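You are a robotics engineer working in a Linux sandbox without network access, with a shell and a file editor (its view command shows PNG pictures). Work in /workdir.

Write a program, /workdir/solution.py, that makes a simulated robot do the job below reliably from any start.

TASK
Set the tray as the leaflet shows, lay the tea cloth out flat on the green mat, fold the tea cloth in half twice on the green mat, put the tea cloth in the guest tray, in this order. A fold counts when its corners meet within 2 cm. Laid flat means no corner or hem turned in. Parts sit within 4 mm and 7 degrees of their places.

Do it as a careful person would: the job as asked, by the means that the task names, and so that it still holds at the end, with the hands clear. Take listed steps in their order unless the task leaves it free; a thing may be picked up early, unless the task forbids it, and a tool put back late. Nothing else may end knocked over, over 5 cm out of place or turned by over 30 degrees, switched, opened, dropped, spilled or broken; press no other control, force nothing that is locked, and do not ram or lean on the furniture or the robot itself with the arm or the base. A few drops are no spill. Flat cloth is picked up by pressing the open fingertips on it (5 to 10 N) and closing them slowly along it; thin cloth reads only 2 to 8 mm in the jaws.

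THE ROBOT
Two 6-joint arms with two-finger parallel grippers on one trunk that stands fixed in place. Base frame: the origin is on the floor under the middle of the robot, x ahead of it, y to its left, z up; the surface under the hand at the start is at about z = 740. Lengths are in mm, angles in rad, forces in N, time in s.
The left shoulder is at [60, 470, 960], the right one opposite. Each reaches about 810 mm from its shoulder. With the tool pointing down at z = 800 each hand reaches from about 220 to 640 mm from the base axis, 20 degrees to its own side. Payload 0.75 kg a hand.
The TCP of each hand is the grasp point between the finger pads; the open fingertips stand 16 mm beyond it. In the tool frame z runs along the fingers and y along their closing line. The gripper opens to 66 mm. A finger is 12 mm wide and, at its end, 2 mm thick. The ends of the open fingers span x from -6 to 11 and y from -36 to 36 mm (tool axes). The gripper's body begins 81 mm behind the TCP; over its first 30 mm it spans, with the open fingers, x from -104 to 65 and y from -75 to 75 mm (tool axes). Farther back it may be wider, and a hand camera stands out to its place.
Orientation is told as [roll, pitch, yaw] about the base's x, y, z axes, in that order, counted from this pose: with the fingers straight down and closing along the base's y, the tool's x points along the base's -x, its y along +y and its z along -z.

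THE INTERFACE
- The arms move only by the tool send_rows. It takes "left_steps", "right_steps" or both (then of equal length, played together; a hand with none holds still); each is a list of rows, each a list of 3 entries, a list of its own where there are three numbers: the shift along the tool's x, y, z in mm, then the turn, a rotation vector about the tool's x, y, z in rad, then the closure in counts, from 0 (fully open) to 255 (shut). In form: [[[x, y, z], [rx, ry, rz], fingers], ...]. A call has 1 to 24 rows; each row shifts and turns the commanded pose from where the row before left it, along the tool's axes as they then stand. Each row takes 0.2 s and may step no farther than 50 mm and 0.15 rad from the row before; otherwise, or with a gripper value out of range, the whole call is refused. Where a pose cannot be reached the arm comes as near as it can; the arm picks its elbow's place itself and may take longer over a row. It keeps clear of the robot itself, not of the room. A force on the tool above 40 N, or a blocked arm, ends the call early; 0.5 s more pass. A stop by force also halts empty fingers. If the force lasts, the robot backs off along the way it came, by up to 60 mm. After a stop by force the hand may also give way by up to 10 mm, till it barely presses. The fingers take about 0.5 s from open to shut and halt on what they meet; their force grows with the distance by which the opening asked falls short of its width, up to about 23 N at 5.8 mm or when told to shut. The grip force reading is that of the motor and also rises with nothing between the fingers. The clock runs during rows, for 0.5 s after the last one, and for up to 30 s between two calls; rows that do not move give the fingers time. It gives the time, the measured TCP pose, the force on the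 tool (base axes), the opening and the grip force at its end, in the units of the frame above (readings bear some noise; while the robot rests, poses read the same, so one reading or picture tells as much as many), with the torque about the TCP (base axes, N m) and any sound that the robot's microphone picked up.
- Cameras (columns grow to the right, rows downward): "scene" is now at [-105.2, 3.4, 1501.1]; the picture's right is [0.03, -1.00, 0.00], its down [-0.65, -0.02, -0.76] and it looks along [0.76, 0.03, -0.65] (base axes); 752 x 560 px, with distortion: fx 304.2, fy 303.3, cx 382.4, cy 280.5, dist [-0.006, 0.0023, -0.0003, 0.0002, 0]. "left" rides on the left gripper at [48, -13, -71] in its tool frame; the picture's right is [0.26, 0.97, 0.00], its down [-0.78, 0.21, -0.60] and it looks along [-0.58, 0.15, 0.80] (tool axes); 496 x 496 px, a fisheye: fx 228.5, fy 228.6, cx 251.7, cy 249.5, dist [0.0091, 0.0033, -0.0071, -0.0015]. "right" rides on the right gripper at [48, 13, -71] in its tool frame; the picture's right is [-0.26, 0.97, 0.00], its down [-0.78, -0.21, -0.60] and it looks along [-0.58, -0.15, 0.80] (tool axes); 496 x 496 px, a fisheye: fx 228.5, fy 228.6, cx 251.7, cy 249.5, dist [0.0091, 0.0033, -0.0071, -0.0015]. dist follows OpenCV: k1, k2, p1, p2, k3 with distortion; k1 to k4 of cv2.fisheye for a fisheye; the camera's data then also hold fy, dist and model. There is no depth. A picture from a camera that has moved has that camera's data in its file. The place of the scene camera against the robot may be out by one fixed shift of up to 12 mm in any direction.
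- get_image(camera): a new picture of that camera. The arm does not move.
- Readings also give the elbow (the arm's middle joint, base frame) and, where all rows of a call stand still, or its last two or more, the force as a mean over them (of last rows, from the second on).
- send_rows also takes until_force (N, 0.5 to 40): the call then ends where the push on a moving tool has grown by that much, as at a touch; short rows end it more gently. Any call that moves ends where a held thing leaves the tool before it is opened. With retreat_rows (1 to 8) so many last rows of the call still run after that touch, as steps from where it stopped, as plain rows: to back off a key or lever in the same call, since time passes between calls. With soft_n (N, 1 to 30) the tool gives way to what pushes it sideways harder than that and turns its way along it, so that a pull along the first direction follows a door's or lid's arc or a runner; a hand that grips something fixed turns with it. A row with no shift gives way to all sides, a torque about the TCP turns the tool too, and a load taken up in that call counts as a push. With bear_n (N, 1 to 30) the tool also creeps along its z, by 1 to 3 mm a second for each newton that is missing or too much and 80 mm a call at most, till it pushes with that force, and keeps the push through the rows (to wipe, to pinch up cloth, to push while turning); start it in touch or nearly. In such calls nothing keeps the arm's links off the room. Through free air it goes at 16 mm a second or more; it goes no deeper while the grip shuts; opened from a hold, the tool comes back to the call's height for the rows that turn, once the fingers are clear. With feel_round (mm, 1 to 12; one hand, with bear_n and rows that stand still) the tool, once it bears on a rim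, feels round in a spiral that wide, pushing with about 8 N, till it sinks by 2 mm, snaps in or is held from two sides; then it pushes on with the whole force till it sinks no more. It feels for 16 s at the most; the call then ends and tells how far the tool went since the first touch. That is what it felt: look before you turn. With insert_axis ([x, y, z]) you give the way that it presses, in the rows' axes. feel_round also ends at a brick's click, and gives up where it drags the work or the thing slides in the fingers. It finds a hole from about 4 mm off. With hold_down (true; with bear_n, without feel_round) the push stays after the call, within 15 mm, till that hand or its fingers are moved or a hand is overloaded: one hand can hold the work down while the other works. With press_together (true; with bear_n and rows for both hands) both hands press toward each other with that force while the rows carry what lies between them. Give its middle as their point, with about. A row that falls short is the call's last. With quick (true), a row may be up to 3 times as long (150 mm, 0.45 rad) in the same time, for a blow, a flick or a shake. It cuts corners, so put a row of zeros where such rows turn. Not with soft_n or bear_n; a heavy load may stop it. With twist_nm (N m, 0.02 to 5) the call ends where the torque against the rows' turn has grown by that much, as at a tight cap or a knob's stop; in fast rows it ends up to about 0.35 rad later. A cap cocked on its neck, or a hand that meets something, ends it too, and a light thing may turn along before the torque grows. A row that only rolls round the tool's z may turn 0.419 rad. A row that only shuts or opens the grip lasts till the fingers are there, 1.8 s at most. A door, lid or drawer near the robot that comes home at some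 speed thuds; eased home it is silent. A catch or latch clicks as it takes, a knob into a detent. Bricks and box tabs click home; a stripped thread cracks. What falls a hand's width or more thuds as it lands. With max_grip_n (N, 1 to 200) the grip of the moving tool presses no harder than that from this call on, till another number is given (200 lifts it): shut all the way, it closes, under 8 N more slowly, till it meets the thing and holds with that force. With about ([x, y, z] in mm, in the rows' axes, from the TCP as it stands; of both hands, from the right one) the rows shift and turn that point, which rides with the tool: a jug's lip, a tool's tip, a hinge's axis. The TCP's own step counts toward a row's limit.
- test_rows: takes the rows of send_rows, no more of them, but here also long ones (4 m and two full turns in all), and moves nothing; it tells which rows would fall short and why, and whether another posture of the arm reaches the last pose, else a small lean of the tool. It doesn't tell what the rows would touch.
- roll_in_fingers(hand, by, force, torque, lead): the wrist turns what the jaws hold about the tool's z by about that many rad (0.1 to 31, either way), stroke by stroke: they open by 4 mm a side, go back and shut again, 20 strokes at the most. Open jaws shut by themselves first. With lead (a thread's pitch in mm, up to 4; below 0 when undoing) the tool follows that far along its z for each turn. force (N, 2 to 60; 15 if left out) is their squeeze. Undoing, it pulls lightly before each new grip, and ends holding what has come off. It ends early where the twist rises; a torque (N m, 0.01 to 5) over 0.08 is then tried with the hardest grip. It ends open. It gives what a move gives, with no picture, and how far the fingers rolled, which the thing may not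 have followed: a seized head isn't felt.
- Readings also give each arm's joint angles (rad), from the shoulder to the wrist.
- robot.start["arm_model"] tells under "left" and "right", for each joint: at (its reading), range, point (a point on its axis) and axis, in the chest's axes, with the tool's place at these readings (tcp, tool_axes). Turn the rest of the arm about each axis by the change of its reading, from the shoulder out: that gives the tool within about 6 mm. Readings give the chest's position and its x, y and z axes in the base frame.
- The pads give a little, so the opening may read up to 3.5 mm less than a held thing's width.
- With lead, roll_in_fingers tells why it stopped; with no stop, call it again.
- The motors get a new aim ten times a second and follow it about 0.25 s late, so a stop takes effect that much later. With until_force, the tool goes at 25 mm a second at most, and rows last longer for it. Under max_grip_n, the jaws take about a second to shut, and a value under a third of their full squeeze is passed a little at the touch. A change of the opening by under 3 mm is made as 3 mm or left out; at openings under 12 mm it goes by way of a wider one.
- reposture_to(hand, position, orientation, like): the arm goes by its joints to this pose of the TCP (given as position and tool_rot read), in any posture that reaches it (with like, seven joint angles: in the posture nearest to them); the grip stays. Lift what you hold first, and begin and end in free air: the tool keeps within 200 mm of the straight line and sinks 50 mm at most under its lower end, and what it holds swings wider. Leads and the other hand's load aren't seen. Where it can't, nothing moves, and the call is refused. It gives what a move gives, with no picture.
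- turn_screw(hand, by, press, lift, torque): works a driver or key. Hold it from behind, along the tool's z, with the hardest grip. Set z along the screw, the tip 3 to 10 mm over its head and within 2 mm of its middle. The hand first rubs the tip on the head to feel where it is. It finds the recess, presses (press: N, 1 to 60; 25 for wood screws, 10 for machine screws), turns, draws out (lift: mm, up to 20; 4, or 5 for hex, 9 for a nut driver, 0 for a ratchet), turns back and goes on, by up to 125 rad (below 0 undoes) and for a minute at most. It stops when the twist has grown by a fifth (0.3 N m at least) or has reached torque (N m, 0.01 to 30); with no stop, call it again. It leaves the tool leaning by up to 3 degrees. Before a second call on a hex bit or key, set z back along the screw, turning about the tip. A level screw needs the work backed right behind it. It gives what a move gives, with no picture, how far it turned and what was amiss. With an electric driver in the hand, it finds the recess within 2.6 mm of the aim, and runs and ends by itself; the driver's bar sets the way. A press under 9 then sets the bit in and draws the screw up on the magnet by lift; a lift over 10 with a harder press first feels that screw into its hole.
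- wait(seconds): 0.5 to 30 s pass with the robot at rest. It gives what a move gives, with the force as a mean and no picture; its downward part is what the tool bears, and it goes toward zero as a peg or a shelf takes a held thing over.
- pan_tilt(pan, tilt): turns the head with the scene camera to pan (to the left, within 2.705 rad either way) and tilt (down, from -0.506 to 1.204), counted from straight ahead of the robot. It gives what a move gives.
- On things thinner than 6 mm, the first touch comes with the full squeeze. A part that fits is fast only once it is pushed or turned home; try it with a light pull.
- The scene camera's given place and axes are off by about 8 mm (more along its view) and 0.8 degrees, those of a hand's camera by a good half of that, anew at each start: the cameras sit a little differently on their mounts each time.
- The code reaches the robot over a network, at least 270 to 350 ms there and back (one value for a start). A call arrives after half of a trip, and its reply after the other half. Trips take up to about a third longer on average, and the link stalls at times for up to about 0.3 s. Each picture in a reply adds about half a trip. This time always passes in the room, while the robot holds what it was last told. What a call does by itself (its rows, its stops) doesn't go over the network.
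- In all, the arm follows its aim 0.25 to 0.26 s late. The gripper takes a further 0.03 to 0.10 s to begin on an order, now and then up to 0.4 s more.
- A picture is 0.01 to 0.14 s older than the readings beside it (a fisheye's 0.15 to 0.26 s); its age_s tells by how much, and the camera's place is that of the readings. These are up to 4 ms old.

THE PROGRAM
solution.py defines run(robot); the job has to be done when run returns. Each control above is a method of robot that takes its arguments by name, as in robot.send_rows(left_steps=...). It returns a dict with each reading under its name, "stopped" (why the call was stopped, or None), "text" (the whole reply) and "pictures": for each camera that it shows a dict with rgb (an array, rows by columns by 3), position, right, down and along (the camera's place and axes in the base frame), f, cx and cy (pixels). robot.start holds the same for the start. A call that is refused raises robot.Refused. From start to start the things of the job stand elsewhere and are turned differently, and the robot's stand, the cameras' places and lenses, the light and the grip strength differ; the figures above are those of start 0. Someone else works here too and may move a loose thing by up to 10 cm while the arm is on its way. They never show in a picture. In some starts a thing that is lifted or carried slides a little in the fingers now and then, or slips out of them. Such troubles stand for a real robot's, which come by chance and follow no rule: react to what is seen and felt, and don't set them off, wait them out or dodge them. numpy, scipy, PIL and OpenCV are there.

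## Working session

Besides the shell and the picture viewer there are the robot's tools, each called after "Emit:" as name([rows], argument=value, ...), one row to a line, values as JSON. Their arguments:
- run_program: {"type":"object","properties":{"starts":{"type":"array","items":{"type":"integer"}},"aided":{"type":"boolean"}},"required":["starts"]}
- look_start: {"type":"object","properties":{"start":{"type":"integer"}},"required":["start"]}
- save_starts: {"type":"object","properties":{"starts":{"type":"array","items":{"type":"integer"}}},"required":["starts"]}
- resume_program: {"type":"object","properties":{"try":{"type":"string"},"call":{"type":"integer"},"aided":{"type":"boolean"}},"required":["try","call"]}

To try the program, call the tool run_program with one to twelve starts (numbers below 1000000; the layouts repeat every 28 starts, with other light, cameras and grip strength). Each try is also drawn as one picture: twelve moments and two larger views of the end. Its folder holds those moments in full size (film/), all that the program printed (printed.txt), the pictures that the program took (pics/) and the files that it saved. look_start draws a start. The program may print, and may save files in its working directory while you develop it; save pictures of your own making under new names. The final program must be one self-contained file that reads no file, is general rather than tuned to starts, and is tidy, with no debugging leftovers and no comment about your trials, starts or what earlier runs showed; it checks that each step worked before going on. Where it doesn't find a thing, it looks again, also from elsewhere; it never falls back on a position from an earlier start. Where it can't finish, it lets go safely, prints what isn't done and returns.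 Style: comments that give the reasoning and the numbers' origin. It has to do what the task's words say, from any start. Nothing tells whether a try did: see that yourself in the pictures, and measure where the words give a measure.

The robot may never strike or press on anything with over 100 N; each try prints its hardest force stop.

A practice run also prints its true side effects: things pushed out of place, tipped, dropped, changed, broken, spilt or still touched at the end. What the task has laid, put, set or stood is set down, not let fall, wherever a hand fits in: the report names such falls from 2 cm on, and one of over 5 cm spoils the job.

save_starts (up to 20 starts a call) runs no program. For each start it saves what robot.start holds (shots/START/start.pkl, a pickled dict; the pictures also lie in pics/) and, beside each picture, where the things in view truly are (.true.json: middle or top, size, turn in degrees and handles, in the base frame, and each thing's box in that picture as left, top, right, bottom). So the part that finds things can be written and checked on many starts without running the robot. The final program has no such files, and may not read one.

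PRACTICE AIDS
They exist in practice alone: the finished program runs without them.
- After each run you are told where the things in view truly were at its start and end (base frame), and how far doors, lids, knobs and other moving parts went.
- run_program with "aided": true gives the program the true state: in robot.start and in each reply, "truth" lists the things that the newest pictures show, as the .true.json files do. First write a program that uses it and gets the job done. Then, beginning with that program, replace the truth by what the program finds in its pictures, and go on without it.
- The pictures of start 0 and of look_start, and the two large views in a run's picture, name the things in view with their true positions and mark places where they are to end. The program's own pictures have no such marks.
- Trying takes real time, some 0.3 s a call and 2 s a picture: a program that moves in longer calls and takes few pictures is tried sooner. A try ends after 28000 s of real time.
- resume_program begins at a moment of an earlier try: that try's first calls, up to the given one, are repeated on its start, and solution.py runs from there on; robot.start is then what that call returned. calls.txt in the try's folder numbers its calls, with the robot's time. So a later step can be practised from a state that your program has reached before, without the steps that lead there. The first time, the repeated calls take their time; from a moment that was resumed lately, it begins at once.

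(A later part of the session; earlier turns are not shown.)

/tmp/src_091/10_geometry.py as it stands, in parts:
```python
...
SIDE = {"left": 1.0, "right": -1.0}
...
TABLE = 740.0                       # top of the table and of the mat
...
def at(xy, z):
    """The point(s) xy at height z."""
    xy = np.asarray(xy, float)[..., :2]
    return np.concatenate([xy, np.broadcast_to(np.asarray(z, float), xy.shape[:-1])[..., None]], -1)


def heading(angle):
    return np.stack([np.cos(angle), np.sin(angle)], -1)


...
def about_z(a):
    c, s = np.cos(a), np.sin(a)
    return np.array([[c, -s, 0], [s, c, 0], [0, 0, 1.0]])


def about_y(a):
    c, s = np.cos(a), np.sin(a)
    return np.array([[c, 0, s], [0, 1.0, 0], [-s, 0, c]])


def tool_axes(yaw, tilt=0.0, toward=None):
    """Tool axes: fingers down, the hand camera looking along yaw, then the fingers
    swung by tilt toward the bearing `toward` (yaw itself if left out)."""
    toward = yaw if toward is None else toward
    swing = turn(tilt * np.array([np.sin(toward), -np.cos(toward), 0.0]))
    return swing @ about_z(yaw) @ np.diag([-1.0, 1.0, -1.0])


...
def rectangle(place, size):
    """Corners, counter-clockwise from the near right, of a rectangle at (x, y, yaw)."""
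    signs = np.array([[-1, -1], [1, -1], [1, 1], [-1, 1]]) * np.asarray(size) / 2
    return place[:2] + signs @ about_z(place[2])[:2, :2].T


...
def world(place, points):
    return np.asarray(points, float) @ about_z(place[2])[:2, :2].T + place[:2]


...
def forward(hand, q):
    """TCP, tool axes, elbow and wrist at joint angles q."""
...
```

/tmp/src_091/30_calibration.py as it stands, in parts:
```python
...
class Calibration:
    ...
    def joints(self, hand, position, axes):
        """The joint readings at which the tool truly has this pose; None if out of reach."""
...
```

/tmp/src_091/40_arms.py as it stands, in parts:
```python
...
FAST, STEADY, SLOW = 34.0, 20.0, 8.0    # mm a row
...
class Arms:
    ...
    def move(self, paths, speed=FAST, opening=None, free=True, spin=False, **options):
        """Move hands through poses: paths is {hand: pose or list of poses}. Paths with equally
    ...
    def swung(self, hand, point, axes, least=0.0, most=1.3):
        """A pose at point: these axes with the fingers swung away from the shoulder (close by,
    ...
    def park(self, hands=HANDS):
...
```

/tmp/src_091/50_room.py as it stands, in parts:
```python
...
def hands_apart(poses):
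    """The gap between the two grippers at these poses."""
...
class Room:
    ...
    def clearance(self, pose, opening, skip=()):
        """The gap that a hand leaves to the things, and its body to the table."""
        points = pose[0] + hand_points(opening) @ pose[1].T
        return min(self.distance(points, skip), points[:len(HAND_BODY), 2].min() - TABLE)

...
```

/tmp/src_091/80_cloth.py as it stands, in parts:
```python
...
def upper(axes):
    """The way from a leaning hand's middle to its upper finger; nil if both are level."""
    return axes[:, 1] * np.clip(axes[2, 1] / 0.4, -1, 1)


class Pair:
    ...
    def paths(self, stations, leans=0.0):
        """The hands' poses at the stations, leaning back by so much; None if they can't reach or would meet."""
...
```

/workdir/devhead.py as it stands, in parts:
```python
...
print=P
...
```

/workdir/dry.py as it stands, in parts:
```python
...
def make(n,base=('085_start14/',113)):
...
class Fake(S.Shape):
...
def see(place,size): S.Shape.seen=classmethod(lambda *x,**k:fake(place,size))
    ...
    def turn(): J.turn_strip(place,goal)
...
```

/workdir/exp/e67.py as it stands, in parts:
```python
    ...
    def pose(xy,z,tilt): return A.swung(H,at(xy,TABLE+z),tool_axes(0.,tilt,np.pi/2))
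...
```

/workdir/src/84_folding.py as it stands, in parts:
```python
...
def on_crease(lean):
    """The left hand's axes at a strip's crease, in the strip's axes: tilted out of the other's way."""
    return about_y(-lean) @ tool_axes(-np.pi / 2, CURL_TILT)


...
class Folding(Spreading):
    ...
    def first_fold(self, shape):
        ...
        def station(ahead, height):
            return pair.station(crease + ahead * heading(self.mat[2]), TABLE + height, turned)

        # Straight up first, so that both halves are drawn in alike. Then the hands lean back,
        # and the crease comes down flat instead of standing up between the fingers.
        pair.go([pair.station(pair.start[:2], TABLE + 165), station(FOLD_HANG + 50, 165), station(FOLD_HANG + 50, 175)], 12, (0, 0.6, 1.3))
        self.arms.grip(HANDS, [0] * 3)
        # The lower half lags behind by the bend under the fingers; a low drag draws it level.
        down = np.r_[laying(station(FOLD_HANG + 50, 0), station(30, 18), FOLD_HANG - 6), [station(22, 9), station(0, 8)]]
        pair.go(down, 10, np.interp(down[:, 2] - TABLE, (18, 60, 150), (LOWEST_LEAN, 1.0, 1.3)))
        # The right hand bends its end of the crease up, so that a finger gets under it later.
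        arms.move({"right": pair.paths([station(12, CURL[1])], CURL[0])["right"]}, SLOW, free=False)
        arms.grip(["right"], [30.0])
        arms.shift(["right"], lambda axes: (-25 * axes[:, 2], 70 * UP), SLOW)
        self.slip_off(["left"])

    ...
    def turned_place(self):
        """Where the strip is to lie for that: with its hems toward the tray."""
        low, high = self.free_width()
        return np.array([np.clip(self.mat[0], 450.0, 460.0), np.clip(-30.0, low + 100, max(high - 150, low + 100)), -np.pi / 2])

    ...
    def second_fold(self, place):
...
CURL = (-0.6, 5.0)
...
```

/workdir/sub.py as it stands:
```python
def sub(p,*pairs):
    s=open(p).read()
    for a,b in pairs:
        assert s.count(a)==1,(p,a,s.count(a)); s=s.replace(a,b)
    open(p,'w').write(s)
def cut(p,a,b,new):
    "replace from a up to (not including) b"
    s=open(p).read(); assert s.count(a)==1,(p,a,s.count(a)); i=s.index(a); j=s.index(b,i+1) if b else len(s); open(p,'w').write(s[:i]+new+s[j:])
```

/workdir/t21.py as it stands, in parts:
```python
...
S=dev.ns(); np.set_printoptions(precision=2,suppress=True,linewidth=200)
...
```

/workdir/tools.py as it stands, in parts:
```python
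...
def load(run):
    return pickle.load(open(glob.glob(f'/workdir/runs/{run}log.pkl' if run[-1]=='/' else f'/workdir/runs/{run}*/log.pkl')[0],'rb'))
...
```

```bash
cd /workdir && python3 - <<'E'
from sub import *
sub('src/84_folding.py',
('''        arms.move({"right": pair.paths([station(12, CURL[1])], CURL[0])["right"]}, SLOW, free=False)
''','''        point = arms.pose("right")[0]
        axes = turn(-CURL[0] * at(heading(pair.start[3] + turned), 0.0)) @ about_z(turned) @ pair.axes["right"]
        curled = arms.swung("right", at(point[:2] + 12 * heading(self.mat[2]), TABLE + CURL[1]), axes)
        if curled:
            arms.move({"right": curled}, SLOW, free=False)
'''))
E
cat > t32.py <<'E'
from dry import *
J=make(14); a=J.arms; a.closure=dict.fromkeys(S.HANDS,0); a.park()
op=a._parts
def parts(hand,track,spin):
    try: return op(hand,track,spin)
    except S.Trouble:
        for q in track: print(q,S.forward(hand,q)[0])
        raise
a._parts=parts
goal=J.turned_place(); see(goal+[0,6,0],(138,300)); J.see_foot=lambda g:g+[20,0,0]
J.second_fold(goal)
E
python3 t32.py 2>&1 | tail -50
```

```text
[-0.64 -0.22  2.    0.02  1.35 -0.61] [ 295.64 -638.98 1003.81]
[-0.6  -0.25  2.04  0.04  1.34 -0.55] [ 295.52 -623.44 1000.62]
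[-0.53 -0.3   2.11  0.07  1.31 -0.42] [ 295.22 -592.33  994.21]
[-0.45 -0.35  2.18  0.11  1.27 -0.29] [ 294.85 -561.2   987.76]
[-0.36 -0.4   2.24  0.14  1.23 -0.15] [ 294.41 -530.03  981.29]
[-0.25 -0.44  2.3   0.16  1.18  0.01] [ 293.89 -498.83  974.76]
[-0.13 -0.47  2.35  0.18  1.12  0.18] [ 293.29 -467.62  968.19]
[ 0.01 -0.49  2.39  0.18  1.05  0.37] [ 292.61 -436.42  961.55]
[ 0.16 -0.5   2.43  0.17  0.97  0.58] [ 291.89 -405.22  954.84]
[ 0.31 -0.48  2.45  0.13  0.88  0.81] [ 291.15 -374.06  948.05]
[ 0.47 -0.45  2.46  0.07  0.79  1.05] [ 290.42 -342.93  941.2 ]
[ 0.61 -0.4   2.45 -0.02  0.7   1.31] [ 289.74 -311.8   934.29]
[ 0.74 -0.33  2.43 -0.13  0.63  1.59] [ 289.1  -280.67  927.35]
[ 0.86 -0.25  2.4  -0.27  0.58  1.87] [ 288.53 -249.49  920.4 ]
[ 0.96 -0.16  2.35 -0.42  0.56  2.16] [ 287.98 -218.25  913.43]
[ 1.05 -0.06  2.29 -0.55  0.55  2.42] [ 287.46 -186.93  906.47]
[ 1.12  0.03  2.21 -0.67  0.57  2.64] [ 286.93 -155.54  899.5 ]
[ 1.18  0.13  2.12 -0.76  0.61  2.83] [ 286.4  -124.06  892.53]
[ 1.21  0.23  2.12 -1.01  0.54 -0.01] [ 291.32 -107.31  867.34]
[ 1.23  0.33  2.13 -1.26  0.48 -2.84] [286.54 -89.32 838.3 ]
[ 1.25  0.39  2.12 -1.42  0.48 -2.66] [286.59 -79.83 823.2 ]
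[ 1.25  0.42  2.11 -1.5   0.48 -2.57] [286.61 -75.52 816.33]
Traceback (most recent call last):
  File "/workdir/t32.py", line 11, in <module>
    J.second_fold(goal)
    ~~~~~~~~~~~~~^^^^^^
  File "sol", line 2306, in second_fold
  File "sol", line 2253, in scoop
  File "sol", line 1644, in come_over
  File "sol", line 660, in move
  File "/workdir/t32.py", line 5, in parts
    try: return op(hand,track,spin)
                ~~^^^^^^^^^^^^^^^^^
  File "sol", line 636, in _parts
sol.Trouble: a wrist would have to spin round on the way
```

```bash
cd /workdir && cat > t32.py <<'E'
from dry import *
J=make(14); a=J.arms
np.set_printoptions(precision=2,suppress=True,linewidth=200)
goal=J.turned_place(); yaw=goal[2]
print(goal, S.rectangle(goal,S.STRIP))
for flip in (0,1):
  for slant in (0.0,0.5):
    print('flip',flip,'slant',slant)
    def on_hems(lean,slant): return S.tool_axes(slant+flip*np.pi,lean,slant+np.pi/2)
    foot=np.r_[460.,goal[1],yaw]
    shares=np.array([0.0,0.22,0.44,0.6,0.78,0.89,1.0])*np.pi/2
    st=[(np.r_[S.world(goal,[0,150]),yaw],x) for x in [(285,10,0),(265,60,.4)]]+[(foot,x) for x in S.LIFTED]+[(foot+[20,0,0],x) for x in np.c_[155-(155-19)*np.sin(shares),10+114*np.cos(shares),np.pi/2+shares]]
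    for f,(distance,height,angle) in st:
        over=S.about_z(yaw)@S.turn([-angle,0,0]); lean=np.pi/2-(np.pi/2-.73)*np.cos(angle)
        ps=[(S.at(S.world(f,[-S.SIDE[h]*53,-distance]),740+height),over@ax) for h,ax in zip(S.HANDS,(S.on_crease(lean),on_hems(lean,slant)))]
        print('%.2f'%angle,[ (p[0].round(),p[1][:,2],a.joints(h,p)) for h,p in zip(S.HANDS,ps)][0][1:],ps[1][0].round(),ps[1][1][:,2],a.joints('right',ps[1]),'gap %.0f'%S.hands_apart(ps),'%.0f %.0f'%tuple(J.room.clearance(p,14.) for p in ps))
E
python3 t32.py 2>&1 | sed 's/array//g'
```

```text
[460.   -30.    -1.57] [[ 310.   45.]
 [ 310. -105.]
 [ 610. -105.]
 [ 610.   45.]]
flip 0 slant 0.0
0.00 (([-0.39, -0.61, -0.69]), None) [325. -83. 750.] [ 0.67 -0.   -0.75] [ 1.26  0.68  1.87 -1.18  0.76 -2.44] gap 45 6 12
0.40 (([-0.61, -0.66, -0.44]), None) [345. -83. 800.] [ 0.39 -0.   -0.92] None gap 51 29 54
0.90 (([-0.6 , -0.8 ,  0.02]), None) [285. -83. 850.] [ 0.15 -0.   -0.99] [ 1.1   0.4   1.7  -0.15  0.98  2.79] gap 64 17 66
1.30 (([-0.3 , -0.9 ,  0.32]), None) [290. -83. 885.] [ 0.05 -0.   -1.  ] [ 1.05  0.38  1.59 -0.03  1.14  2.67] gap 73 -15 90
1.57 (([ 0.  , -0.92,  0.39]), None) [325. -83. 864.] [ 0. -0. -1.] [0.96 0.48 1.5  0.01 1.16 2.56] gap 81 -40 100
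1.92 (([ 0.38, -0.88,  0.28]), ([-0.83,  0.93,  1.98, -2.81,  1.63,  2.71])) [371. -83. 857.] [-0.06 -0.   -1.  ] [0.87 0.6  1.31 0.06 1.26 2.45] gap 71 -16 129
2.26 (([ 0.61, -0.79,  0.  ]), None) [412. -83. 838.] [-0.15 -0.   -0.99] [0.78 0.78 1.05 0.12 1.41 2.36] gap 63 16 162
2.51 (([ 0.66, -0.72, -0.24]), None) [435. -83. 817.] [-0.26 -0.   -0.97] [0.72 0.97 0.77 0.19 1.58 2.31] gap 56 28 135
2.80 (([ 0.59, -0.65, -0.48]), None) [453. -83. 789.] [-0.42 -0.   -0.91] None gap 50 21 89
2.97 (([ 0.5 , -0.62, -0.6 ]), None) [459. -83. 770.] [-0.54 -0.   -0.84] None gap 47 15 56
3.14 (([ 0.39, -0.61, -0.69]), None) [461. -83. 750.] [-0.67 -0.   -0.75] None gap 45 6 19
flip 0 slant 0.5
0.00 (([-0.39, -0.61, -0.69]), None) [325. -83. 750.] [ 0.59  0.32 -0.75] [ 1.15  0.58  2.11 -1.92  0.45 -2.2 ] gap 77 6 9
0.40 (([-0.61, -0.66, -0.44]), None) [345. -83. 800.] [ 0.31  0.34 -0.89] [ 0.95  0.42  1.97 -0.18  0.27  2.3 ] gap 83 29 59
0.90 (([-0.6 , -0.8 ,  0.02]), None) [285. -83. 850.] [ 0.08  0.42 -0.91] [0.95 0.25 2.02 0.39 0.49 1.97] gap 99 17 48
1.30 (([-0.3 , -0.9 ,  0.32]), None) [290. -83. 885.] [ 0.01  0.47 -0.88] [0.89 0.19 1.98 0.51 0.62 2.01] gap 100 -15 85
1.57 (([ 0.  , -0.92,  0.39]), None) [325. -83. 864.] [-0.    0.48 -0.88] [0.81 0.3  1.91 0.6  0.63 1.98] gap 100 -40 78
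1.92 (([ 0.38, -0.88,  0.28]), ([-0.83,  0.93,  1.98, -2.81,  1.63,  2.71])) [371. -83. 857.] [-0.02  0.46 -0.89] [0.73 0.41 1.74 0.57 0.74 2.12] gap 100 -16 120
2.26 (([ 0.61, -0.79,  0.  ]), None) [412. -83. 838.] [-0.09  0.41 -0.91] [0.67 0.57 1.52 0.51 0.91 2.28] gap 98 16 126
2.51 (([ 0.66, -0.72, -0.24]), None) [435. -83. 817.] [-0.18  0.37 -0.91] [0.63 0.73 1.3  0.5  1.08 2.37] gap 90 28 115
2.80 (([ 0.59, -0.65, -0.48]), None) [453. -83. 789.] [-0.34  0.34 -0.88] [0.59 0.95 0.98 0.52 1.34 2.47] gap 82 21 78
2.97 (([ 0.5 , -0.62, -0.6 ]), None) [459. -83. 770.] [-0.46  0.32 -0.83] [0.56 1.15 0.69 0.56 1.55 2.55] gap 78 15 50
3.14 (([ 0.39, -0.61, -0.69]), None) [461. -83. 750.] [-0.59  0.32 -0.75] None gap 77 6 19
flip 1 slant 0.0
0.00 (([-0.39, -0.61, -0.69]), None) [325. -83. 750.] [ 0.67 -0.   -0.75] [ 1.27  0.69  1.84 -1.16  0.77  0.68] gap 45 6 12
0.40 (([-0.61, -0.66, -0.44]), None) [345. -83. 800.] [ 0.39 -0.   -0.92] [ 1.09  0.54  1.7  -0.51  0.77 -0.09] gap 52 29 54
0.90 (([-0.6 , -0.8 ,  0.02]), None) [285. -83. 850.] [ 0.15 -0.   -0.99] [ 1.11  0.41  1.67 -0.15  0.99 -0.35] gap 79 17 66
1.30 (([-0.3 , -0.9 ,  0.32]), None) [290. -83. 885.] [ 0.05 -0.   -1.  ] [ 1.05  0.4   1.56 -0.03  1.15 -0.47] gap 92 -15 90
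1.57 (([ 0.  , -0.92,  0.39]), None) [325. -83. 864.] [ 0. -0. -1.] [ 0.97  0.5   1.47  0.01  1.17 -0.57] gap 100 -40 100
1.92 (([ 0.38, -0.88,  0.28]), ([-0.83,  0.93,  1.98, -2.81,  1.63,  2.71])) [371. -83. 857.] [-0.06 -0.   -1.  ] [ 0.87  0.62  1.27  0.06  1.28 -0.68] gap 90 -16 129
2.26 (([ 0.61, -0.79,  0.  ]), None) [412. -83. 838.] [-0.15 -0.   -0.99] [ 0.79  0.81  1.01  0.12  1.43 -0.77] gap 78 16 152
2.51 (([ 0.66, -0.72, -0.24]), None) [435. -83. 817.] [-0.26 -0.   -0.97] [ 0.73  1.    0.72  0.19  1.61 -0.82] gap 64 28 135
2.80 (([ 0.59, -0.65, -0.48]), None) [453. -83. 789.] [-0.42 -0.   -0.91] None gap 50 21 89
2.97 (([ 0.5 , -0.62, -0.6 ]), None) [459. -83. 770.] [-0.54 -0.   -0.84] None gap 46 15 56
3.14 (([ 0.39, -0.61, -0.69]), None) [461. -83. 750.] [-0.67 -0.   -0.75] None gap 45 6 19
flip 1 slant 0.5
0.00 (([-0.39, -0.61, -0.69]), None) [325. -83. 750.] [ 0.59  0.32 -0.75] [ 1.16  0.59  2.09 -1.88  0.45  0.91] gap 71 6 0
0.40 (([-0.61, -0.66, -0.44]), None) [345. -83. 800.] [ 0.31  0.34 -0.89] [ 0.96  0.42  1.96 -0.2   0.29 -0.81] gap 83 29 52
0.90 (([-0.6 , -0.8 ,  0.02]), None) [285. -83. 850.] [ 0.08  0.42 -0.91] [ 0.97  0.25  2.    0.37  0.5  -1.14] gap 100 17 53
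1.30 (([-0.3 , -0.9 ,  0.32]), None) [290. -83. 885.] [ 0.01  0.47 -0.88] [ 0.9   0.2   1.96  0.5   0.63 -1.11] gap 100 -15 85
1.57 (([ 0.  , -0.92,  0.39]), None) [325. -83. 864.] [-0.    0.48 -0.88] [ 0.82  0.3   1.89  0.58  0.64 -1.13] gap 100 -40 78
1.92 (([ 0.38, -0.88,  0.28]), ([-0.83,  0.93,  1.98, -2.81,  1.63,  2.71])) [371. -83. 857.] [-0.02  0.46 -0.89] [ 0.74  0.42  1.72  0.55  0.76 -1.  ] gap 100 -16 122
2.26 (([ 0.61, -0.79,  0.  ]), None) [412. -83. 838.] [-0.09  0.41 -0.91] [ 0.68  0.58  1.49  0.5   0.92 -0.84] gap 100 16 123
2.51 (([ 0.66, -0.72, -0.24]), None) [435. -83. 817.] [-0.18  0.37 -0.91] [ 0.64  0.74  1.26  0.49  1.09 -0.75] gap 98 28 116
2.80 (([ 0.59, -0.65, -0.48]), None) [453. -83. 789.] [-0.34  0.34 -0.88] [ 0.59  0.98  0.93  0.51  1.36 -0.65] gap 80 21 80
2.97 (([ 0.5 , -0.62, -0.6 ]), None) [459. -83. 770.] [-0.46  0.32 -0.83] None gap 73 15 51
3.14 (([ 0.39, -0.61, -0.69]), None) [461. -83. 750.] [-0.59  0.32 -0.75] None gap 71 6 19
```

```bash
cd /workdir && cat > t32.py <<'E'
from dry import *
J=make(14); a=J.arms
np.set_printoptions(precision=2,suppress=True,linewidth=200)
goal=J.turned_place(); yaw=goal[2]
for flip in (0,1):
  for tilt in (0.0,-0.35,-0.7):
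    print('flip',flip,'tilt',tilt)
    def on_hems(lean,slant): return S.tool_axes(slant+np.pi,lean,slant+np.pi/2)
    def on_crease(lean): return S.about_y(-lean)@S.tool_axes(-np.pi/2+flip*np.pi,tilt,-np.pi/2)
    foot=np.r_[460.,goal[1],yaw]
    # entry
    K=(np.array([327,45-26,810.]),S.about_z(yaw)@on_crease(.7)); 
    for e in (70,60,50):
        ax=S.about_z(yaw)@on_hems(.73,.5); p=np.array([330,-93+e,745.])+S.upper(ax)*31
        print('entry',e,'gap %.0f'%S.hands_apart([K,(p,ax)]),'%.0f'%J.room.clearance((p,ax),62.),end='; ')
    print('grip',a.joints('left',(np.array([327,29,744.]),S.about_z(yaw)@on_crease(0))))
    shares=np.array([0.0,0.22,0.44,0.6,0.78,0.89,1.0])*np.pi/2
    st=[(np.r_[S.world(goal,[0,150]),yaw],x) for x in [(285,70,0),(265,60,.4)]]+[(foot,x) for x in S.LIFTED]+[(foot+[20,0,0],x) for x in np.c_[155-(155-19)*np.sin(shares),10+114*np.cos(shares),np.pi/2+shares]]
    for f,(distance,height,angle) in st:
        over=S.about_z(yaw)@S.turn([-angle,0,0]); lean=np.pi/2-(np.pi/2-.73)*np.cos(angle)
        ps=[(S.at(S.world(f,[-S.SIDE[h]*53,-distance]),740+height),over@ax) for h,ax in zip(S.HANDS,(on_crease(lean),on_hems(lean,.5)))]
        print('%.2f'%angle,ps[0][0].round(),ps[0][1][:,2],a.joints('left',ps[0]),'gap %.0f'%S.hands_apart(ps),'%.0f %.0f'%tuple(J.room.clearance(p,14.) for p in ps))
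E
python3 t32.py 2>&1 | sed 's/array//g'
```

```text
flip 0 tilt 0.0
entry 70 gap -5 16; entry 60 gap -1 16; entry 50 gap 6 16; grip [-1.03  0.83  1.3   0.    1.01  2.1 ]
0.00 [325.  23. 810.] [ 0.   -0.67 -0.75] None gap 64 36 10
0.40 [345.  23. 800.] [-0.27 -0.71 -0.64] None gap 75 41 52
0.90 [285.  23. 850.] [-0.39 -0.87 -0.31] None gap 100 53 53
1.30 [290.  23. 885.] [-0.21 -0.97 -0.06] None gap 100 55 85
1.57 [325.  23. 864.] [ 0. -1. -0.] [-0.72  0.72  2.05 -2.24  1.32  2.84] gap 100 47 78
1.92 [371.  23. 857.] [ 0.26 -0.96 -0.1 ] [-0.75  0.67  2.06 -2.53  1.13  2.57] gap 100 44 122
2.26 [412.  23. 838.] [ 0.39 -0.86 -0.33] [-0.77  0.62  1.98 -2.61  0.75  2.24] gap 100 42 123
2.51 [435.  23. 817.] [ 0.37 -0.78 -0.51] [-0.75  0.63  1.85 -2.36  0.46  1.79] gap 90 40 116
2.80 [453.  23. 789.] [ 0.24 -0.7  -0.67] [-0.71  0.72  1.63 -1.5   0.38  0.77] gap 72 42 80
2.97 [459.  23. 770.] [ 0.13 -0.68 -0.73] [-0.68  0.8   1.49 -1.14  0.51  0.32] gap 66 32 51
3.14 [461.  23. 750.] [ 0.   -0.67 -0.75] [-0.64  0.9   1.34 -1.    0.68  0.09] gap 64 19 19
flip 0 tilt -0.35
entry 70 gap -8 16; entry 60 gap -2 16; entry 50 gap 7 16; grip [-1.16  0.76  1.5   0.46  0.79  1.66]
0.00 [325.  23. 810.] [ 0.34 -0.63 -0.7 ] None gap 36 5 10
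0.40 [345.  23. 800.] [ 0.06 -0.67 -0.74] None gap 46 45 52
0.90 [285.  23. 850.] [-0.15 -0.81 -0.56] None gap 84 45 53
1.30 [290.  23. 885.] [-0.11 -0.92 -0.39] [-0.78  0.41  2.08 -1.85  0.86  2.73] gap 100 58 85
1.57 [325.  23. 864.] [ 0.   -0.94 -0.34] [-0.75  0.51  2.05 -2.03  0.88  2.58] gap 100 69 78
1.92 [371.  23. 857.] [ 0.13 -0.9  -0.41] [-0.73  0.52  1.97 -2.05  0.72  2.14] gap 100 65 122
2.26 [412.  23. 838.] [ 0.15 -0.81 -0.57] [-0.7   0.58  1.79 -1.67  0.54  1.39] gap 82 63 123
2.51 [435.  23. 817.] [ 0.07 -0.73 -0.68] [-0.67  0.68  1.58 -1.2   0.6   0.71] gap 60 54 116
2.80 [453.  23. 789.] [-0.1  -0.66 -0.74] [-0.63  0.86  1.28 -0.9   0.84  0.21] gap 43 49 80
2.97 [459.  23. 770.] [-0.22 -0.64 -0.74] [-0.61  1.    1.07 -0.84  1.03  0.03] gap 38 34 51
3.14 [461.  23. 750.] [-0.34 -0.63 -0.7 ] [-0.58  1.17  0.82 -0.85  1.23 -0.12] gap 36 4 19
flip 0 tilt -0.7
entry 70 gap -22 16; entry 60 gap -24 16; entry 50 gap -19 16; grip [-1.29  0.79  1.6   1.01  0.82  1.1 ]
0.00 [325.  23. 810.] [ 0.64 -0.51 -0.57] [-1.22  0.54  2.06  2.18  0.55 -0.41] gap 10 -24 10
0.40 [345.  23. 800.] [ 0.39 -0.55 -0.74] None gap 17 19 52
0.90 [285.  23. 850.] [ 0.1  -0.66 -0.74] [-0.99  0.33  2.02 -1.23  0.3   2.47] gap 46 40 53
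1.30 [290.  23. 885.] [ 0.01 -0.75 -0.67] [-0.9   0.29  2.   -1.32  0.49  2.12] gap 54 56 85
1.57 [325.  23. 864.] [ 0.   -0.76 -0.64] [-0.82  0.4   1.93 -1.4   0.55  1.91] gap 62 78 78
1.92 [371.  23. 857.] [-0.02 -0.73 -0.68] [-0.74  0.5   1.74 -1.17  0.64  1.28] gap 52 86 122
2.26 [412.  23. 838.] [-0.11 -0.66 -0.75] [-0.68  0.67  1.45 -0.89  0.83  0.64] gap 46 76 123
2.51 [435.  23. 817.] [-0.24 -0.59 -0.77] [-0.64  0.86  1.15 -0.77  1.07  0.29] gap 31 66 116
2.80 [453.  23. 789.] [-0.42 -0.54 -0.73] None gap 15 49 80
2.97 [459.  23. 770.] [-0.54 -0.52 -0.67] None gap 11 18 51
3.14 [461.  23. 750.] [-0.64 -0.51 -0.57] None gap 10 -15 19
flip 1 tilt 0.0
entry 70 gap -7 16; entry 60 gap -1 16; entry 50 gap 6 16; grip [-1.02  0.84  1.28  0.    1.02 -1.03]
0.00 [325.  23. 810.] [ 0.   -0.67 -0.75] [-0.85  0.52  1.87 -1.24  0.48  0.21] gap 64 61 10
0.40 [345.  23. 800.] [-0.27 -0.71 -0.64] [-0.7   0.71  1.63 -1.19  0.88 -0.03] gap 75 41 52
0.90 [285.  23. 850.] [-0.39 -0.87 -0.31] [-0.69  0.67  1.85 -1.59  1.15 -0.07] gap 100 27 53
1.30 [290.  23. 885.] [-0.21 -0.97 -0.06] [-0.7   0.65  2.02 -1.98  1.3  -0.18] gap 100 18 85
1.57 [325.  23. 864.] [ 0. -1. -0.] [-0.72  0.74  2.04 -2.25  1.33 -0.29] gap 100 4 78
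1.92 [371.  23. 857.] [ 0.26 -0.96 -0.1 ] [-0.76  0.69  2.07 -2.54  1.14 -0.56] gap 100 6 122
2.26 [412.  23. 838.] [ 0.39 -0.86 -0.33] [-0.78  0.63  1.99 -2.63  0.76 -0.88] gap 100 25 123
2.51 [435.  23. 817.] [ 0.37 -0.78 -0.51] [-0.76  0.64  1.86 -2.4   0.47 -1.31] gap 91 40 116
2.80 [453.  23. 789.] [ 0.24 -0.7  -0.67] [-0.72  0.71  1.66 -1.55  0.38 -2.33] gap 72 37 80
2.97 [459.  23. 770.] [ 0.13 -0.68 -0.73] [-0.69  0.79  1.52 -1.17  0.5  -2.79] gap 66 30 51
3.14 [461.  23. 750.] [ 0.   -0.67 -0.75] None gap 64 19 19
flip 1 tilt -0.35
entry 70 gap -14 16; entry 60 gap -12 16; entry 50 gap -10 16; grip [-1.15  0.76  1.49  0.45  0.8  -1.46]
0.00 [325.  23. 810.] [ 0.34 -0.63 -0.7 ] None gap 50 52 10
0.40 [345.  23. 800.] [ 0.06 -0.67 -0.74] [-0.83  0.56  1.85 -1.33  0.43  0.03] gap 60 47 52
0.90 [285.  23. 850.] [-0.15 -0.81 -0.56] [-0.8   0.46  1.99 -1.59  0.74 -0.17] gap 86 51 53
1.30 [290.  23. 885.] [-0.11 -0.92 -0.39] [-0.77  0.43  2.08 -1.86  0.87 -0.39] gap 100 44 85
1.57 [325.  23. 864.] [ 0.   -0.94 -0.34] [-0.74  0.52  2.06 -2.04  0.89 -0.54] gap 100 27 78
1.92 [371.  23. 857.] [ 0.13 -0.9  -0.41] [-0.73  0.53  1.99 -2.08  0.73 -0.97] gap 100 28 122
2.26 [412.  23. 838.] [ 0.15 -0.81 -0.57] [-0.71  0.58  1.81 -1.71  0.54 -1.71] gap 85 41 123
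2.51 [435.  23. 817.] [ 0.07 -0.73 -0.68] [-0.68  0.67  1.61 -1.23  0.58 -2.4 ] gap 74 48 116
2.80 [453.  23. 789.] [-0.1  -0.66 -0.74] None gap 57 47 80
2.97 [459.  23. 770.] [-0.22 -0.64 -0.74] None gap 52 36 51
3.14 [461.  23. 750.] [-0.34 -0.63 -0.7 ] None gap 50 8 19
flip 1 tilt -0.7
entry 70 gap -16 16; entry 60 gap -15 16; entry 50 gap -15 16; grip [-1.28  0.79  1.6   1.    0.82 -2.03]
0.00 [325.  23. 810.] [ 0.64 -0.51 -0.57] [-1.2   0.52  2.06  2.2   0.53  2.74] gap 17 14 10
0.40 [345.  23. 800.] [ 0.39 -0.55 -0.74] None gap 29 56 52
0.90 [285.  23. 850.] [ 0.1  -0.66 -0.74] [-0.97  0.34  2.02 -1.26  0.31 -0.63] gap 68 35 53
1.30 [290.  23. 885.] [ 0.01 -0.75 -0.67] [-0.89  0.3   2.01 -1.35  0.49 -0.98] gap 81 60 85
1.57 [325.  23. 864.] [ 0.   -0.76 -0.64] [-0.81  0.41  1.94 -1.43  0.56 -1.19] gap 91 74 78
1.92 [371.  23. 857.] [-0.02 -0.73 -0.68] [-0.74  0.5   1.77 -1.2   0.63 -1.82] gap 78 74 122
2.26 [412.  23. 838.] [-0.11 -0.66 -0.75] [-0.68  0.66  1.49 -0.91  0.82 -2.48] gap 67 70 123
2.51 [435.  23. 817.] [-0.24 -0.59 -0.77] [-0.64  0.84  1.2  -0.78  1.06 -2.84] gap 44 58 116
2.80 [453.  23. 789.] [-0.42 -0.54 -0.73] None gap 26 51 80
2.97 [459.  23. 770.] [-0.54 -0.52 -0.67] None gap 19 23 51
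3.14 [461.  23. 750.] [-0.64 -0.51 -0.57] None gap 17 -8 19
```

```bash
cd /workdir && python3 - <<'E'
import pickle
s=pickle.load(open('shots/0/start.pkl','rb'))
for j in s['arm_model']['left']['joints'] if 'joints' in s['arm_model']['left'] else s['arm_model']['left'].items(): print(j)
E
grep -n "" src/82_spreading.py | sed -n 1,280p
```

```text
('at', [0.41312, -0.05498, 0.0, 1.83836, 0.00017, 1.37113, 0.41033])
('range', [[-3.05433, 3.05433], [-1.81514, 1.22173], [0.0, 0.0], [0.03491, 3.10669], [-3.05433, 3.05433], [-1.8326, 2.19911], [-3.05433, 3.05433]])
('point', [[60.0, 470.0, -48.0], [60.0, 470.0, 0.0], [60.0, 470.0, 0.0], [99.4, 452.7, 302.8], [278.4, 374.2, 260.6], [367.9, 335.0, 239.5], [366.7, 335.5, 134.8]])
('axis', [[0.0, 0.0, -1.0], [0.4015, 0.9158, 0.0], [0.0, 0.0, 0.0], [0.4015, 0.9158, 0.0], [-0.8952, 0.3925, 0.2111], [0.4015, 0.9159, -0.0002], [0.012, -0.0051, 0.9999]])
('slides', [False, False, False, False, False, False, False])
('tcp', [365.6, 336.0, 39.8])
('tool_axes', [[-0.9999, 0.0019, 0.0113], [0.002, 1.0, 0.0051], [-0.0112, 0.0051, -0.9999]])
1:
2:
3:class Spreading(ClothHands):
4:    """Gets the cloth out of its basket and flat on the mat. Each round looks at how it lies
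5:    and does the one thing that helps most."""
6:    nudged = False
7:
8:    def spread(self, held=()):
9:        """Returns the flat cloth's outline. held are spots at which it was last held."""
10:        tried, strokes, lack = [], 0, np.inf
11:        for _ in range(36):
12:            shape = self.survey()
13:            corners = shape.square()
14:            on_basket = (self.room.beside("basket", shape.outline) < 8).mean()
15:            try:
16:                if on_basket < 0.3 and self.make_room(shape):
17:                    continue
18:                if corners:
19:                    before, lack = lack, self.lack_of(shape, corners)
20:                    # Strokes take out ripples. If they no longer help, only ripples may be left.
21:                    strokes += 1 if lack < 0.8 * before else 2
22:                    if lack > 1 and strokes < 10 and self.smooth(shape, corners):
23:                        continue
24:                    if lack < 1.6:
25:                        return shape
26:                strokes, lack = 0, np.inf
27:                pair = None if on_basket > 0.3 else self.best_pair(shape, tried, held, hems_only=on_basket > 0.03)
28:                if pair:
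29:                    held = self.hang_and_lay(*pair)
30:                elif on_basket > 0.85:
31:                    self.out_of_basket(shape, tried)
32:                else:
33:                    self.draw_out(shape, tried, on_basket > 0.03)
34:            except Trouble as trouble:
35:                self.recover(trouble)
36:        raise Trouble("the tea cloth would not lie flat")
37:
38:    def recover(self, trouble):
39:        """After a slip or a stop: set down what is still held, and free the hands."""
40:        print("trying again:", trouble)
41:        poses = {hand: self.arms.pose(hand) for hand in HANDS if self.arms.holds(hand)}
42:        if len(poses) == 2 or any(point[2] > TABLE + 60 for point, _ in poses.values()):
43:            with suppress(Trouble):
44:                self.set_down(poses)
45:        with suppress(Trouble):
46:            self.let_go(HANDS)
47:
48:    def set_down(self, poses):
49:        """Lower what the hands hold as far as there is room, drawing it toward the mat's middle."""
50:        middle = np.mean([point for point, _ in poses.values()], 0)
51:        aside = np.array([self.mat[0] - 60, np.mean(self.free_width())]) - middle[:2]
52:        for height in np.arange(TABLE + 14, middle[2], 15.0):
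53:            for share in (1.0, 0.5, 0.0):
54:                low = {hand: self.arms.swung(hand, at(point[:2] + share * aside, height),
55:                                             tool_axes(yaw_of(axes), CORNER_TILT), most=0.8)
56:                       for hand, (point, axes) in poses.items()}
57:                if all(self.fits(hand, pose, 32.0) for hand, pose in low.items()):
58:                    with suppress(Crowded):
59:                        return self.arms.move(low, 14)
60:
61:    @staticmethod
62:    def repeats(tried, points):
63:        """How often these spots have been tried already."""
64:        return sum(np.shape(old) == np.shape(points) and norm(old - points).max() < 20 for old in tried)
65:
66:    # ---- onto the mat
67:
68:    def out_of_basket(self, shape, tried):
69:        """Draw the cloth onto the mat by the smoother of its two corners on that side."""
70:        hand = "left"
71:        over = self.arms.reaching(hand, at(shape.place[:2], BASKET_FLOOR + 5))
72:        shape = over and self.close_up({hand: over}, 190.0, 340.0)[hand]
73:        if shape is None:
74:            raise Trouble("the tea cloth was not found in its basket")
75:        options = []
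76:        box = rectangle(shape.place, shape.size)
77:        for corner, before, after in zip(box, np.roll(box, 1, 0), np.roll(box, -1, 0)):
78:            inward = unit(unit(before - corner) + unit(after - corner))
79:            spot = corner + 57 * inward
80:            # Blue hardly tells the stripes from the ground, so its changes are the shadows of folds.
81:            patch = corner + 45 * inward + np.mgrid[-12:13:2, -12:13:2].reshape(2, -1).T
82:            rough = np.log(shape.view.colours(at(patch, shape.z))[:, 2] + 5).std()
83:            # Facing outward, the hand can tilt toward the mat later.
84:            pose = at(spot, BASKET_FLOOR), tool_axes(bearing(-inward))
85:            if self.arms.reaches(hand, pose):
86:                options.append((rough + (inward[1] < 0) + 2 * self.repeats(tried, spot), pose, inward))
87:        if not options:
88:            raise Trouble("the basket is out of reach")
89:        _, pose, inward = min(options, key=lambda option: option[0])
90:        tried.append(pose[0][:2])
91:        if self.pinch({hand: pose}, WIDE_GRIP - 4, lift=45.0):
92:            raise Trouble("the tea cloth could not be pinched in its basket")
93:        self.drag(hand, self.mat[:2] + [-20, -20], inward)
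94:
95:    def make_room(self, shape):
96:        """An empty basket that stands on the mat, and leaves the hands no room beside the cloth,
97:        is nudged aside from within: once, and by 35 mm only. Returns whether it was."""
98:        if self.nudged or np.ptp(self.free_width()) > CLOTH + 65:
99:            return False
100:        place = self.room.things["basket"][0]
101:        way = left_of(heading(wrap(place[2], np.pi / 2)))
102:        line = place[:2] + np.arange(150.0)[:, None] * way
103:        # Wall and finger together take up 15 mm.
104:        touch = line[np.argmax(self.room.beside("basket", line) > 0)] - 15 * way
105:        start, end = (self.arms.reaching("left", at(touch + ahead * way, TABLE + 16), 0.0) for ahead in (-25, 35))
106:        if not start or not end or shape.depth(start[0][:2]) > -15:
107:            return False
108:        self.nudged = True
109:        self.come_over({"left": (start[0] + 50 * UP, start[1])}, 0.0)
110:        self.arms.move({"left": [start, end, (end[0] - at(12 * way, 0.0), end[1])]}, 6)
111:        self.back_off(["left"])
112:        return True
113:
114:    def drag(self, hand, goal, inward):
115:        """Draw a held corner to goal, or as far as the hand reaches, with the cloth trailing."""
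116:        point, axes = self.arms.pose(hand)
117:        way = goal - point[:2]
118:        axes = tool_axes(yaw_of(axes) + np.clip(wrap(bearing(-way) - bearing(inward)), -1.2, 1.2))
119:        for share in np.arange(1, 0.1, -0.05):
120:            end = point[:2] + share * way
121:            path = [self.arms.swung(hand, at(xy, z), axes)
122:                    for xy, z in ((end - 0.3 * share * way, max(point[2], TABLE + 15)), (end, TABLE + 12))]
123:            if all(path) and self.touching(hand, end, yaw_of(axes), 50.0):
124:                self.arms.move({hand: path}, 12)
125:                return self.unpinch([hand], 50.0)
126:        raise Trouble("there is no room to draw the tea cloth out")
127:
128:    def draw_out(self, shape, tried, from_basket):
129:        """Draw the cloth by one corner: away from the basket, or else toward the mat's far or near side."""
130:        options = []
131:        for corner in shape.corners:
132:            if from_basket:
133:                goal = self.mat[:2] + [40, -165]
134:            else:
135:                goal = np.array([self.mat[0] + 150 * np.sign(self.mat[0] - shape.place[0]), np.mean(self.free_width())])
136:            for hand in HANDS:
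137:                for pose in self.corner_poses(hand, shape, corner)[:1]:
138:                    behind = (shape.place[:2] - corner.tip) @ unit(goal - shape.place[:2])
139:                    cost = behind + 40 * corner.angle + 0.3 * norm(goal - SHOULDER[hand][:2])
140:                    options.append((cost + 100 * self.repeats(tried, corner.tip), hand, corner, pose, goal))
141:        if not options:
142:            raise Trouble("no corner of the tea cloth is within reach")
143:        _, hand, corner, pose, goal = min(options, key=lambda option: option[0])
144:        tried.append(corner.tip)
145:        self.pinch_corners({hand: corner}, {hand: pose})
146:        self.drag(hand, goal, corner.inward)
147:
148:    # ---- opening it by its own weight
149:
150:    def best_pair(self, shape, tried, held, hems_only):
151:        """The two corners most likely to be the ends of one hem, by hand; the pinches there;
152:        whether the cloth then trails away from the robot; and whether a hem was seen."""
153:        options = []
154:        for first in shape.corners:
155:            for second in shape.corners:
156:                line = first.tip - second.tip
157:                # Going counter-clockwise from first to second, the bulk of the cloth lies to the left.
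158:                if norm(line) < 140 or (shape.outline.mean(0) - first.tip) @ left_of(line) > 0:
159:                    continue
160:                hem = shape.hem(first, second)
161:                # The weights are log odds, fitted to pictures of crumpled cloth with known corners.
162:                merit = sum(0.8 * abs(c.striped) + 1.6 * (c.angle < 1.75) - 0.7 * (c.angle > 2) for c in (first, second))
163:                merit += 0.7 * hem - max(norm(line) - CLOTH, 0) / 20
164:                # On a cloth that lies nearly open, a short side ends in a tuck: that has to hang free.
165:                merit -= max(CLOTH - 10 - norm(line), 0) / (12 if shape.area > 0.72 * CLOTH ** 2 else 100)
166:                merit -= max(Shape.STEP * len(shape.edge(first, second)) - CLOTH - 20, 0) / 17
167:                # Weight opens only the folds that run across the hang, so the next hem is another.
168:                merit -= 2.5 * all(any(norm(c.tip - spot) < 75 for spot in held) for c in (first, second))
169:                merit -= 1.5 * self.repeats(tried, np.array([first.tip, second.tip]))
170:                for away in (True, False):
171:                    across = unit(line)[1] * (1 if away else -1)
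172:                    if across > -0.3 and (hem or not hems_only):
173:                        options.append((merit + 0.5 * away + 0.2 * across, first, second, away, hem))
174:        for _, first, second, away, hem in sorted(options, key=lambda option: -option[0])[:12]:
175:            corners = dict(zip(HANDS, (first, second) if away else (second, first)))
176:            lefts, rights = (self.corner_poses(hand, shape, corners[hand]) for hand in HANDS)
177:            for i, j in sorted(np.ndindex(len(lefts), len(rights)), key=sum):
178:                poses = {"left": lefts[i], "right": rights[j]}
179:                if hands_apart([lefts[i], rights[j]]) > 15 \
180:                        and self.hanging_route(Pair(self.arms, self.room, poses, upright=True), away, hem):
181:                    tried.append(np.array([first.tip, second.tip]))
182:                    return corners, poses, away, hem
183:        return None
184:
185:    def hanging_route(self, pair, away, hem, squared=1.0):
186:        """The stations up into the air and those down onto the mat, or None if out of reach.
187:        squared is the share of the turn that would bring the hem in line with the mat. The cloth
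188:        is laid the way round that it was picked up; otherwise the held hem tucks in."""
189:        low, high = self.free_width()
190:        y = np.clip(0.0, *sorted([min(low + 185, (low + high) / 2), max(high - 185, (low + high) / 2)]))
191:        turned = squared * wrap(np.pi / 2 - pair.start[3])
192:        # The pinches sit 27 mm from the hem and gather 40 mm more; an unknown hold may hang longer.
193:        length = CLOTH - 67 if hem else CLOTH - 30
194:        middle, way = np.array([self.mat[0], y]), heading(pair.start[3] + turned - np.pi / 2) * (1 if away else -1)
195:        end = pair.station(middle - 130 * way, TABLE + 12, turned)
196:        for ahead in np.arange(190.0, 90.0, -15.0):
197:            start = pair.station(middle + ahead * way, TABLE + length + 60, turned)
198:            up = rising(pair.start, np.r_[(start[:2] + end[:2]) / 2, start[2:]])
199:            down = np.r_[[start], laying(start, end, length)]
200:            clear = self.room.beside("leaflet", start[:2] + np.array([[0, -150], [0, 150]])).min() > 15
201:            if clear and pair.paths(np.r_[up, down]):
202:                return up, down
203:        return None
204:
205:    def hang_and_lay(self, corners, poses, away, hem):
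206:        """Lift the cloth by two corners, so that it falls open, and lay it down again. Returns where they lie."""
207:        insets = self.pinch_corners(corners, poses)
208:        pair = Pair(self.arms, self.room, {hand: self.arms.pose(hand) for hand in HANDS}, upright=True)
209:        route = next(filter(None, (self.hanging_route(pair, away, hem, squared) for squared in (1.0, 0.8, 0.6))), None)
210:        if route is None:
211:            raise Trouble("the tea cloth can't be lifted from where it is held")
212:        up, down = route
213:        pair.go(up, STEADY)
214:        # Each pinch has gathered the hem as far as its inner fingertip.
215:        taut = CLOTH - (sum(insets.values()) + CORNER_GRIP) / np.sqrt(2) if hem else 340.0
216:        for span in np.arange(taut, pair.start[4] + 5, -15.0):
217:            if pair.paths([np.r_[station[:4], span] for station in np.r_[up[-1:], down]]):
218:                pair.go([np.r_[up[-1, :4], span]], 5, until_force=7.0)
219:                down[:, 4] = np.clip(norm(self.arms.pose("left")[0] - self.arms.pose("right")[0]), pair.start[4], span)
220:                break
221:        pair.go(down[:2], 14)
222:        self.arms.grip(HANDS, [0] * 4)      # the swinging dies away
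223:        pair.go(down[2:], 12)
224:        spots = [self.arms.pose(hand)[0][:2] for hand in HANDS]
225:        self.unpinch(HANDS, 50.0)
226:        return spots
227:
228:    # ---- smoothing
229:
230:    def goal_of(self, tips):
231:        """The place nearest to the present one at which the whole square is on the mat."""
232:        place = square_place(tips)
233:        low, high = self.free_width()
234:        most = np.clip((high - low - CLOTH - 16) / CLOTH, 0.0, 0.12)
235:        yaw = self.mat[2] + np.clip(place[2] - self.mat[2], -most, most)
236:        half = CLOTH / 2 * (1 + abs(yaw - self.mat[2])) + 14
237:        room = max(MAT_SIZE[0] / 2 - half, 0), max((high - low) / 2 - half, 0)
238:        middle = np.array([self.mat[0], (low + high) / 2])
239:        return np.r_[middle + np.clip(place[:2] - middle, np.negative(room), room), yaw]
240:
241:    def lack_of(self, shape, corners):
242:        """Below 1 if the cloth lies flat on the mat. Flat, the outline measures 97 % of the
243:        square, and its tips come within 8 mm of the square's; a turned-in hem takes 7 % or more."""
244:        tips = np.array([corner.tip for corner in corners])
245:        askew = norm(tips - rectangle(square_place(tips), (CLOTH, CLOTH))).max()
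246:        astray = norm(rectangle(square_place(tips), (CLOTH, CLOTH)) - rectangle(self.goal_of(tips), (CLOTH, CLOTH))).max()
247:        blunt = max(corner.blunt for corner in corners)
248:        return max(askew / 8, astray / 11, (0.975 - shape.area / CLOTH ** 2) / 0.025, (blunt - 4) / 5)
249:
250:    def smooth(self, shape, corners):
251:        """Stroke two spots on the outline outward to where they belong. Returns whether that could be done."""
252:        tips = np.array([corner.tip for corner in corners])
253:        goal = self.goal_of(tips)
254:        shift = goal[:2] - tips.mean(0)
255:        outward = unit(rectangle(goal, (1, 1)) - goal[:2])
256:        ways = rectangle(goal, (CLOTH, CLOTH)) - tips
257:        # Cloth can be pulled but not pushed, and the soft joints give 4 mm.
258:        ways += outward * (4 + np.maximum(-(ways * outward).sum(1, keepdims=True), 0))
259:        starts = np.array([shape.inside(tip, -way, 20.0) for tip, way in zip(tips, outward)])
260:        options = []
261:        for left, right in ((3, 1), (2, 0), (3, 0), (2, 1)):
262:            diagonal = abs(left - right) == 2
263:            merit = norm(ways[[left, right]]).sum() * (1 if diagonal else 0.7)
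264:            options.append((merit, {"left": (starts[left], ways[left]), "right": (starts[right], ways[right])}))
265:        for across in heading(square_place(tips)[2] + np.array([0, np.pi / 2])):
266:            # A ripple that runs out at two sides draws them in; it is pulled out where that shows most.
267:            ends = min(shape.chords(across), key=lambda ends: norm(ends[1] - ends[0]))
268:            lack = CLOTH - 3 - norm(ends[1] - ends[0])
269:            pulls = [(end - 20 * s * across, s * (lack / 2 + 4) * across) for end, s in zip(ends, (-1, 1))]
270:            options += [(lack + 4, dict(zip(HANDS, order))) for order in (pulls[::-1], pulls)]
271:        if norm(shift) > 20:
272:            # It has to move as a whole: by the middle of the hem that goes ahead.
273:            middles = (tips + np.roll(tips, -1, 0)) / 2
274:            middle = middles[np.argmax(middles @ shift)]
275:            start = shape.inside(middle, unit(tips.mean(0) - middle), 20.0)
276:            options += [(3 * norm(shift) + SIDE[hand] * start[1] / 100, {hand: (start, 1.1 * shift)}) for hand in HANDS]
277:        return any(self.stroke({hand: [start, start + way] for hand, (start, way) in strokes.items()})
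278:                   for _, strokes in sorted(options, key=lambda option: -option[0]))
```

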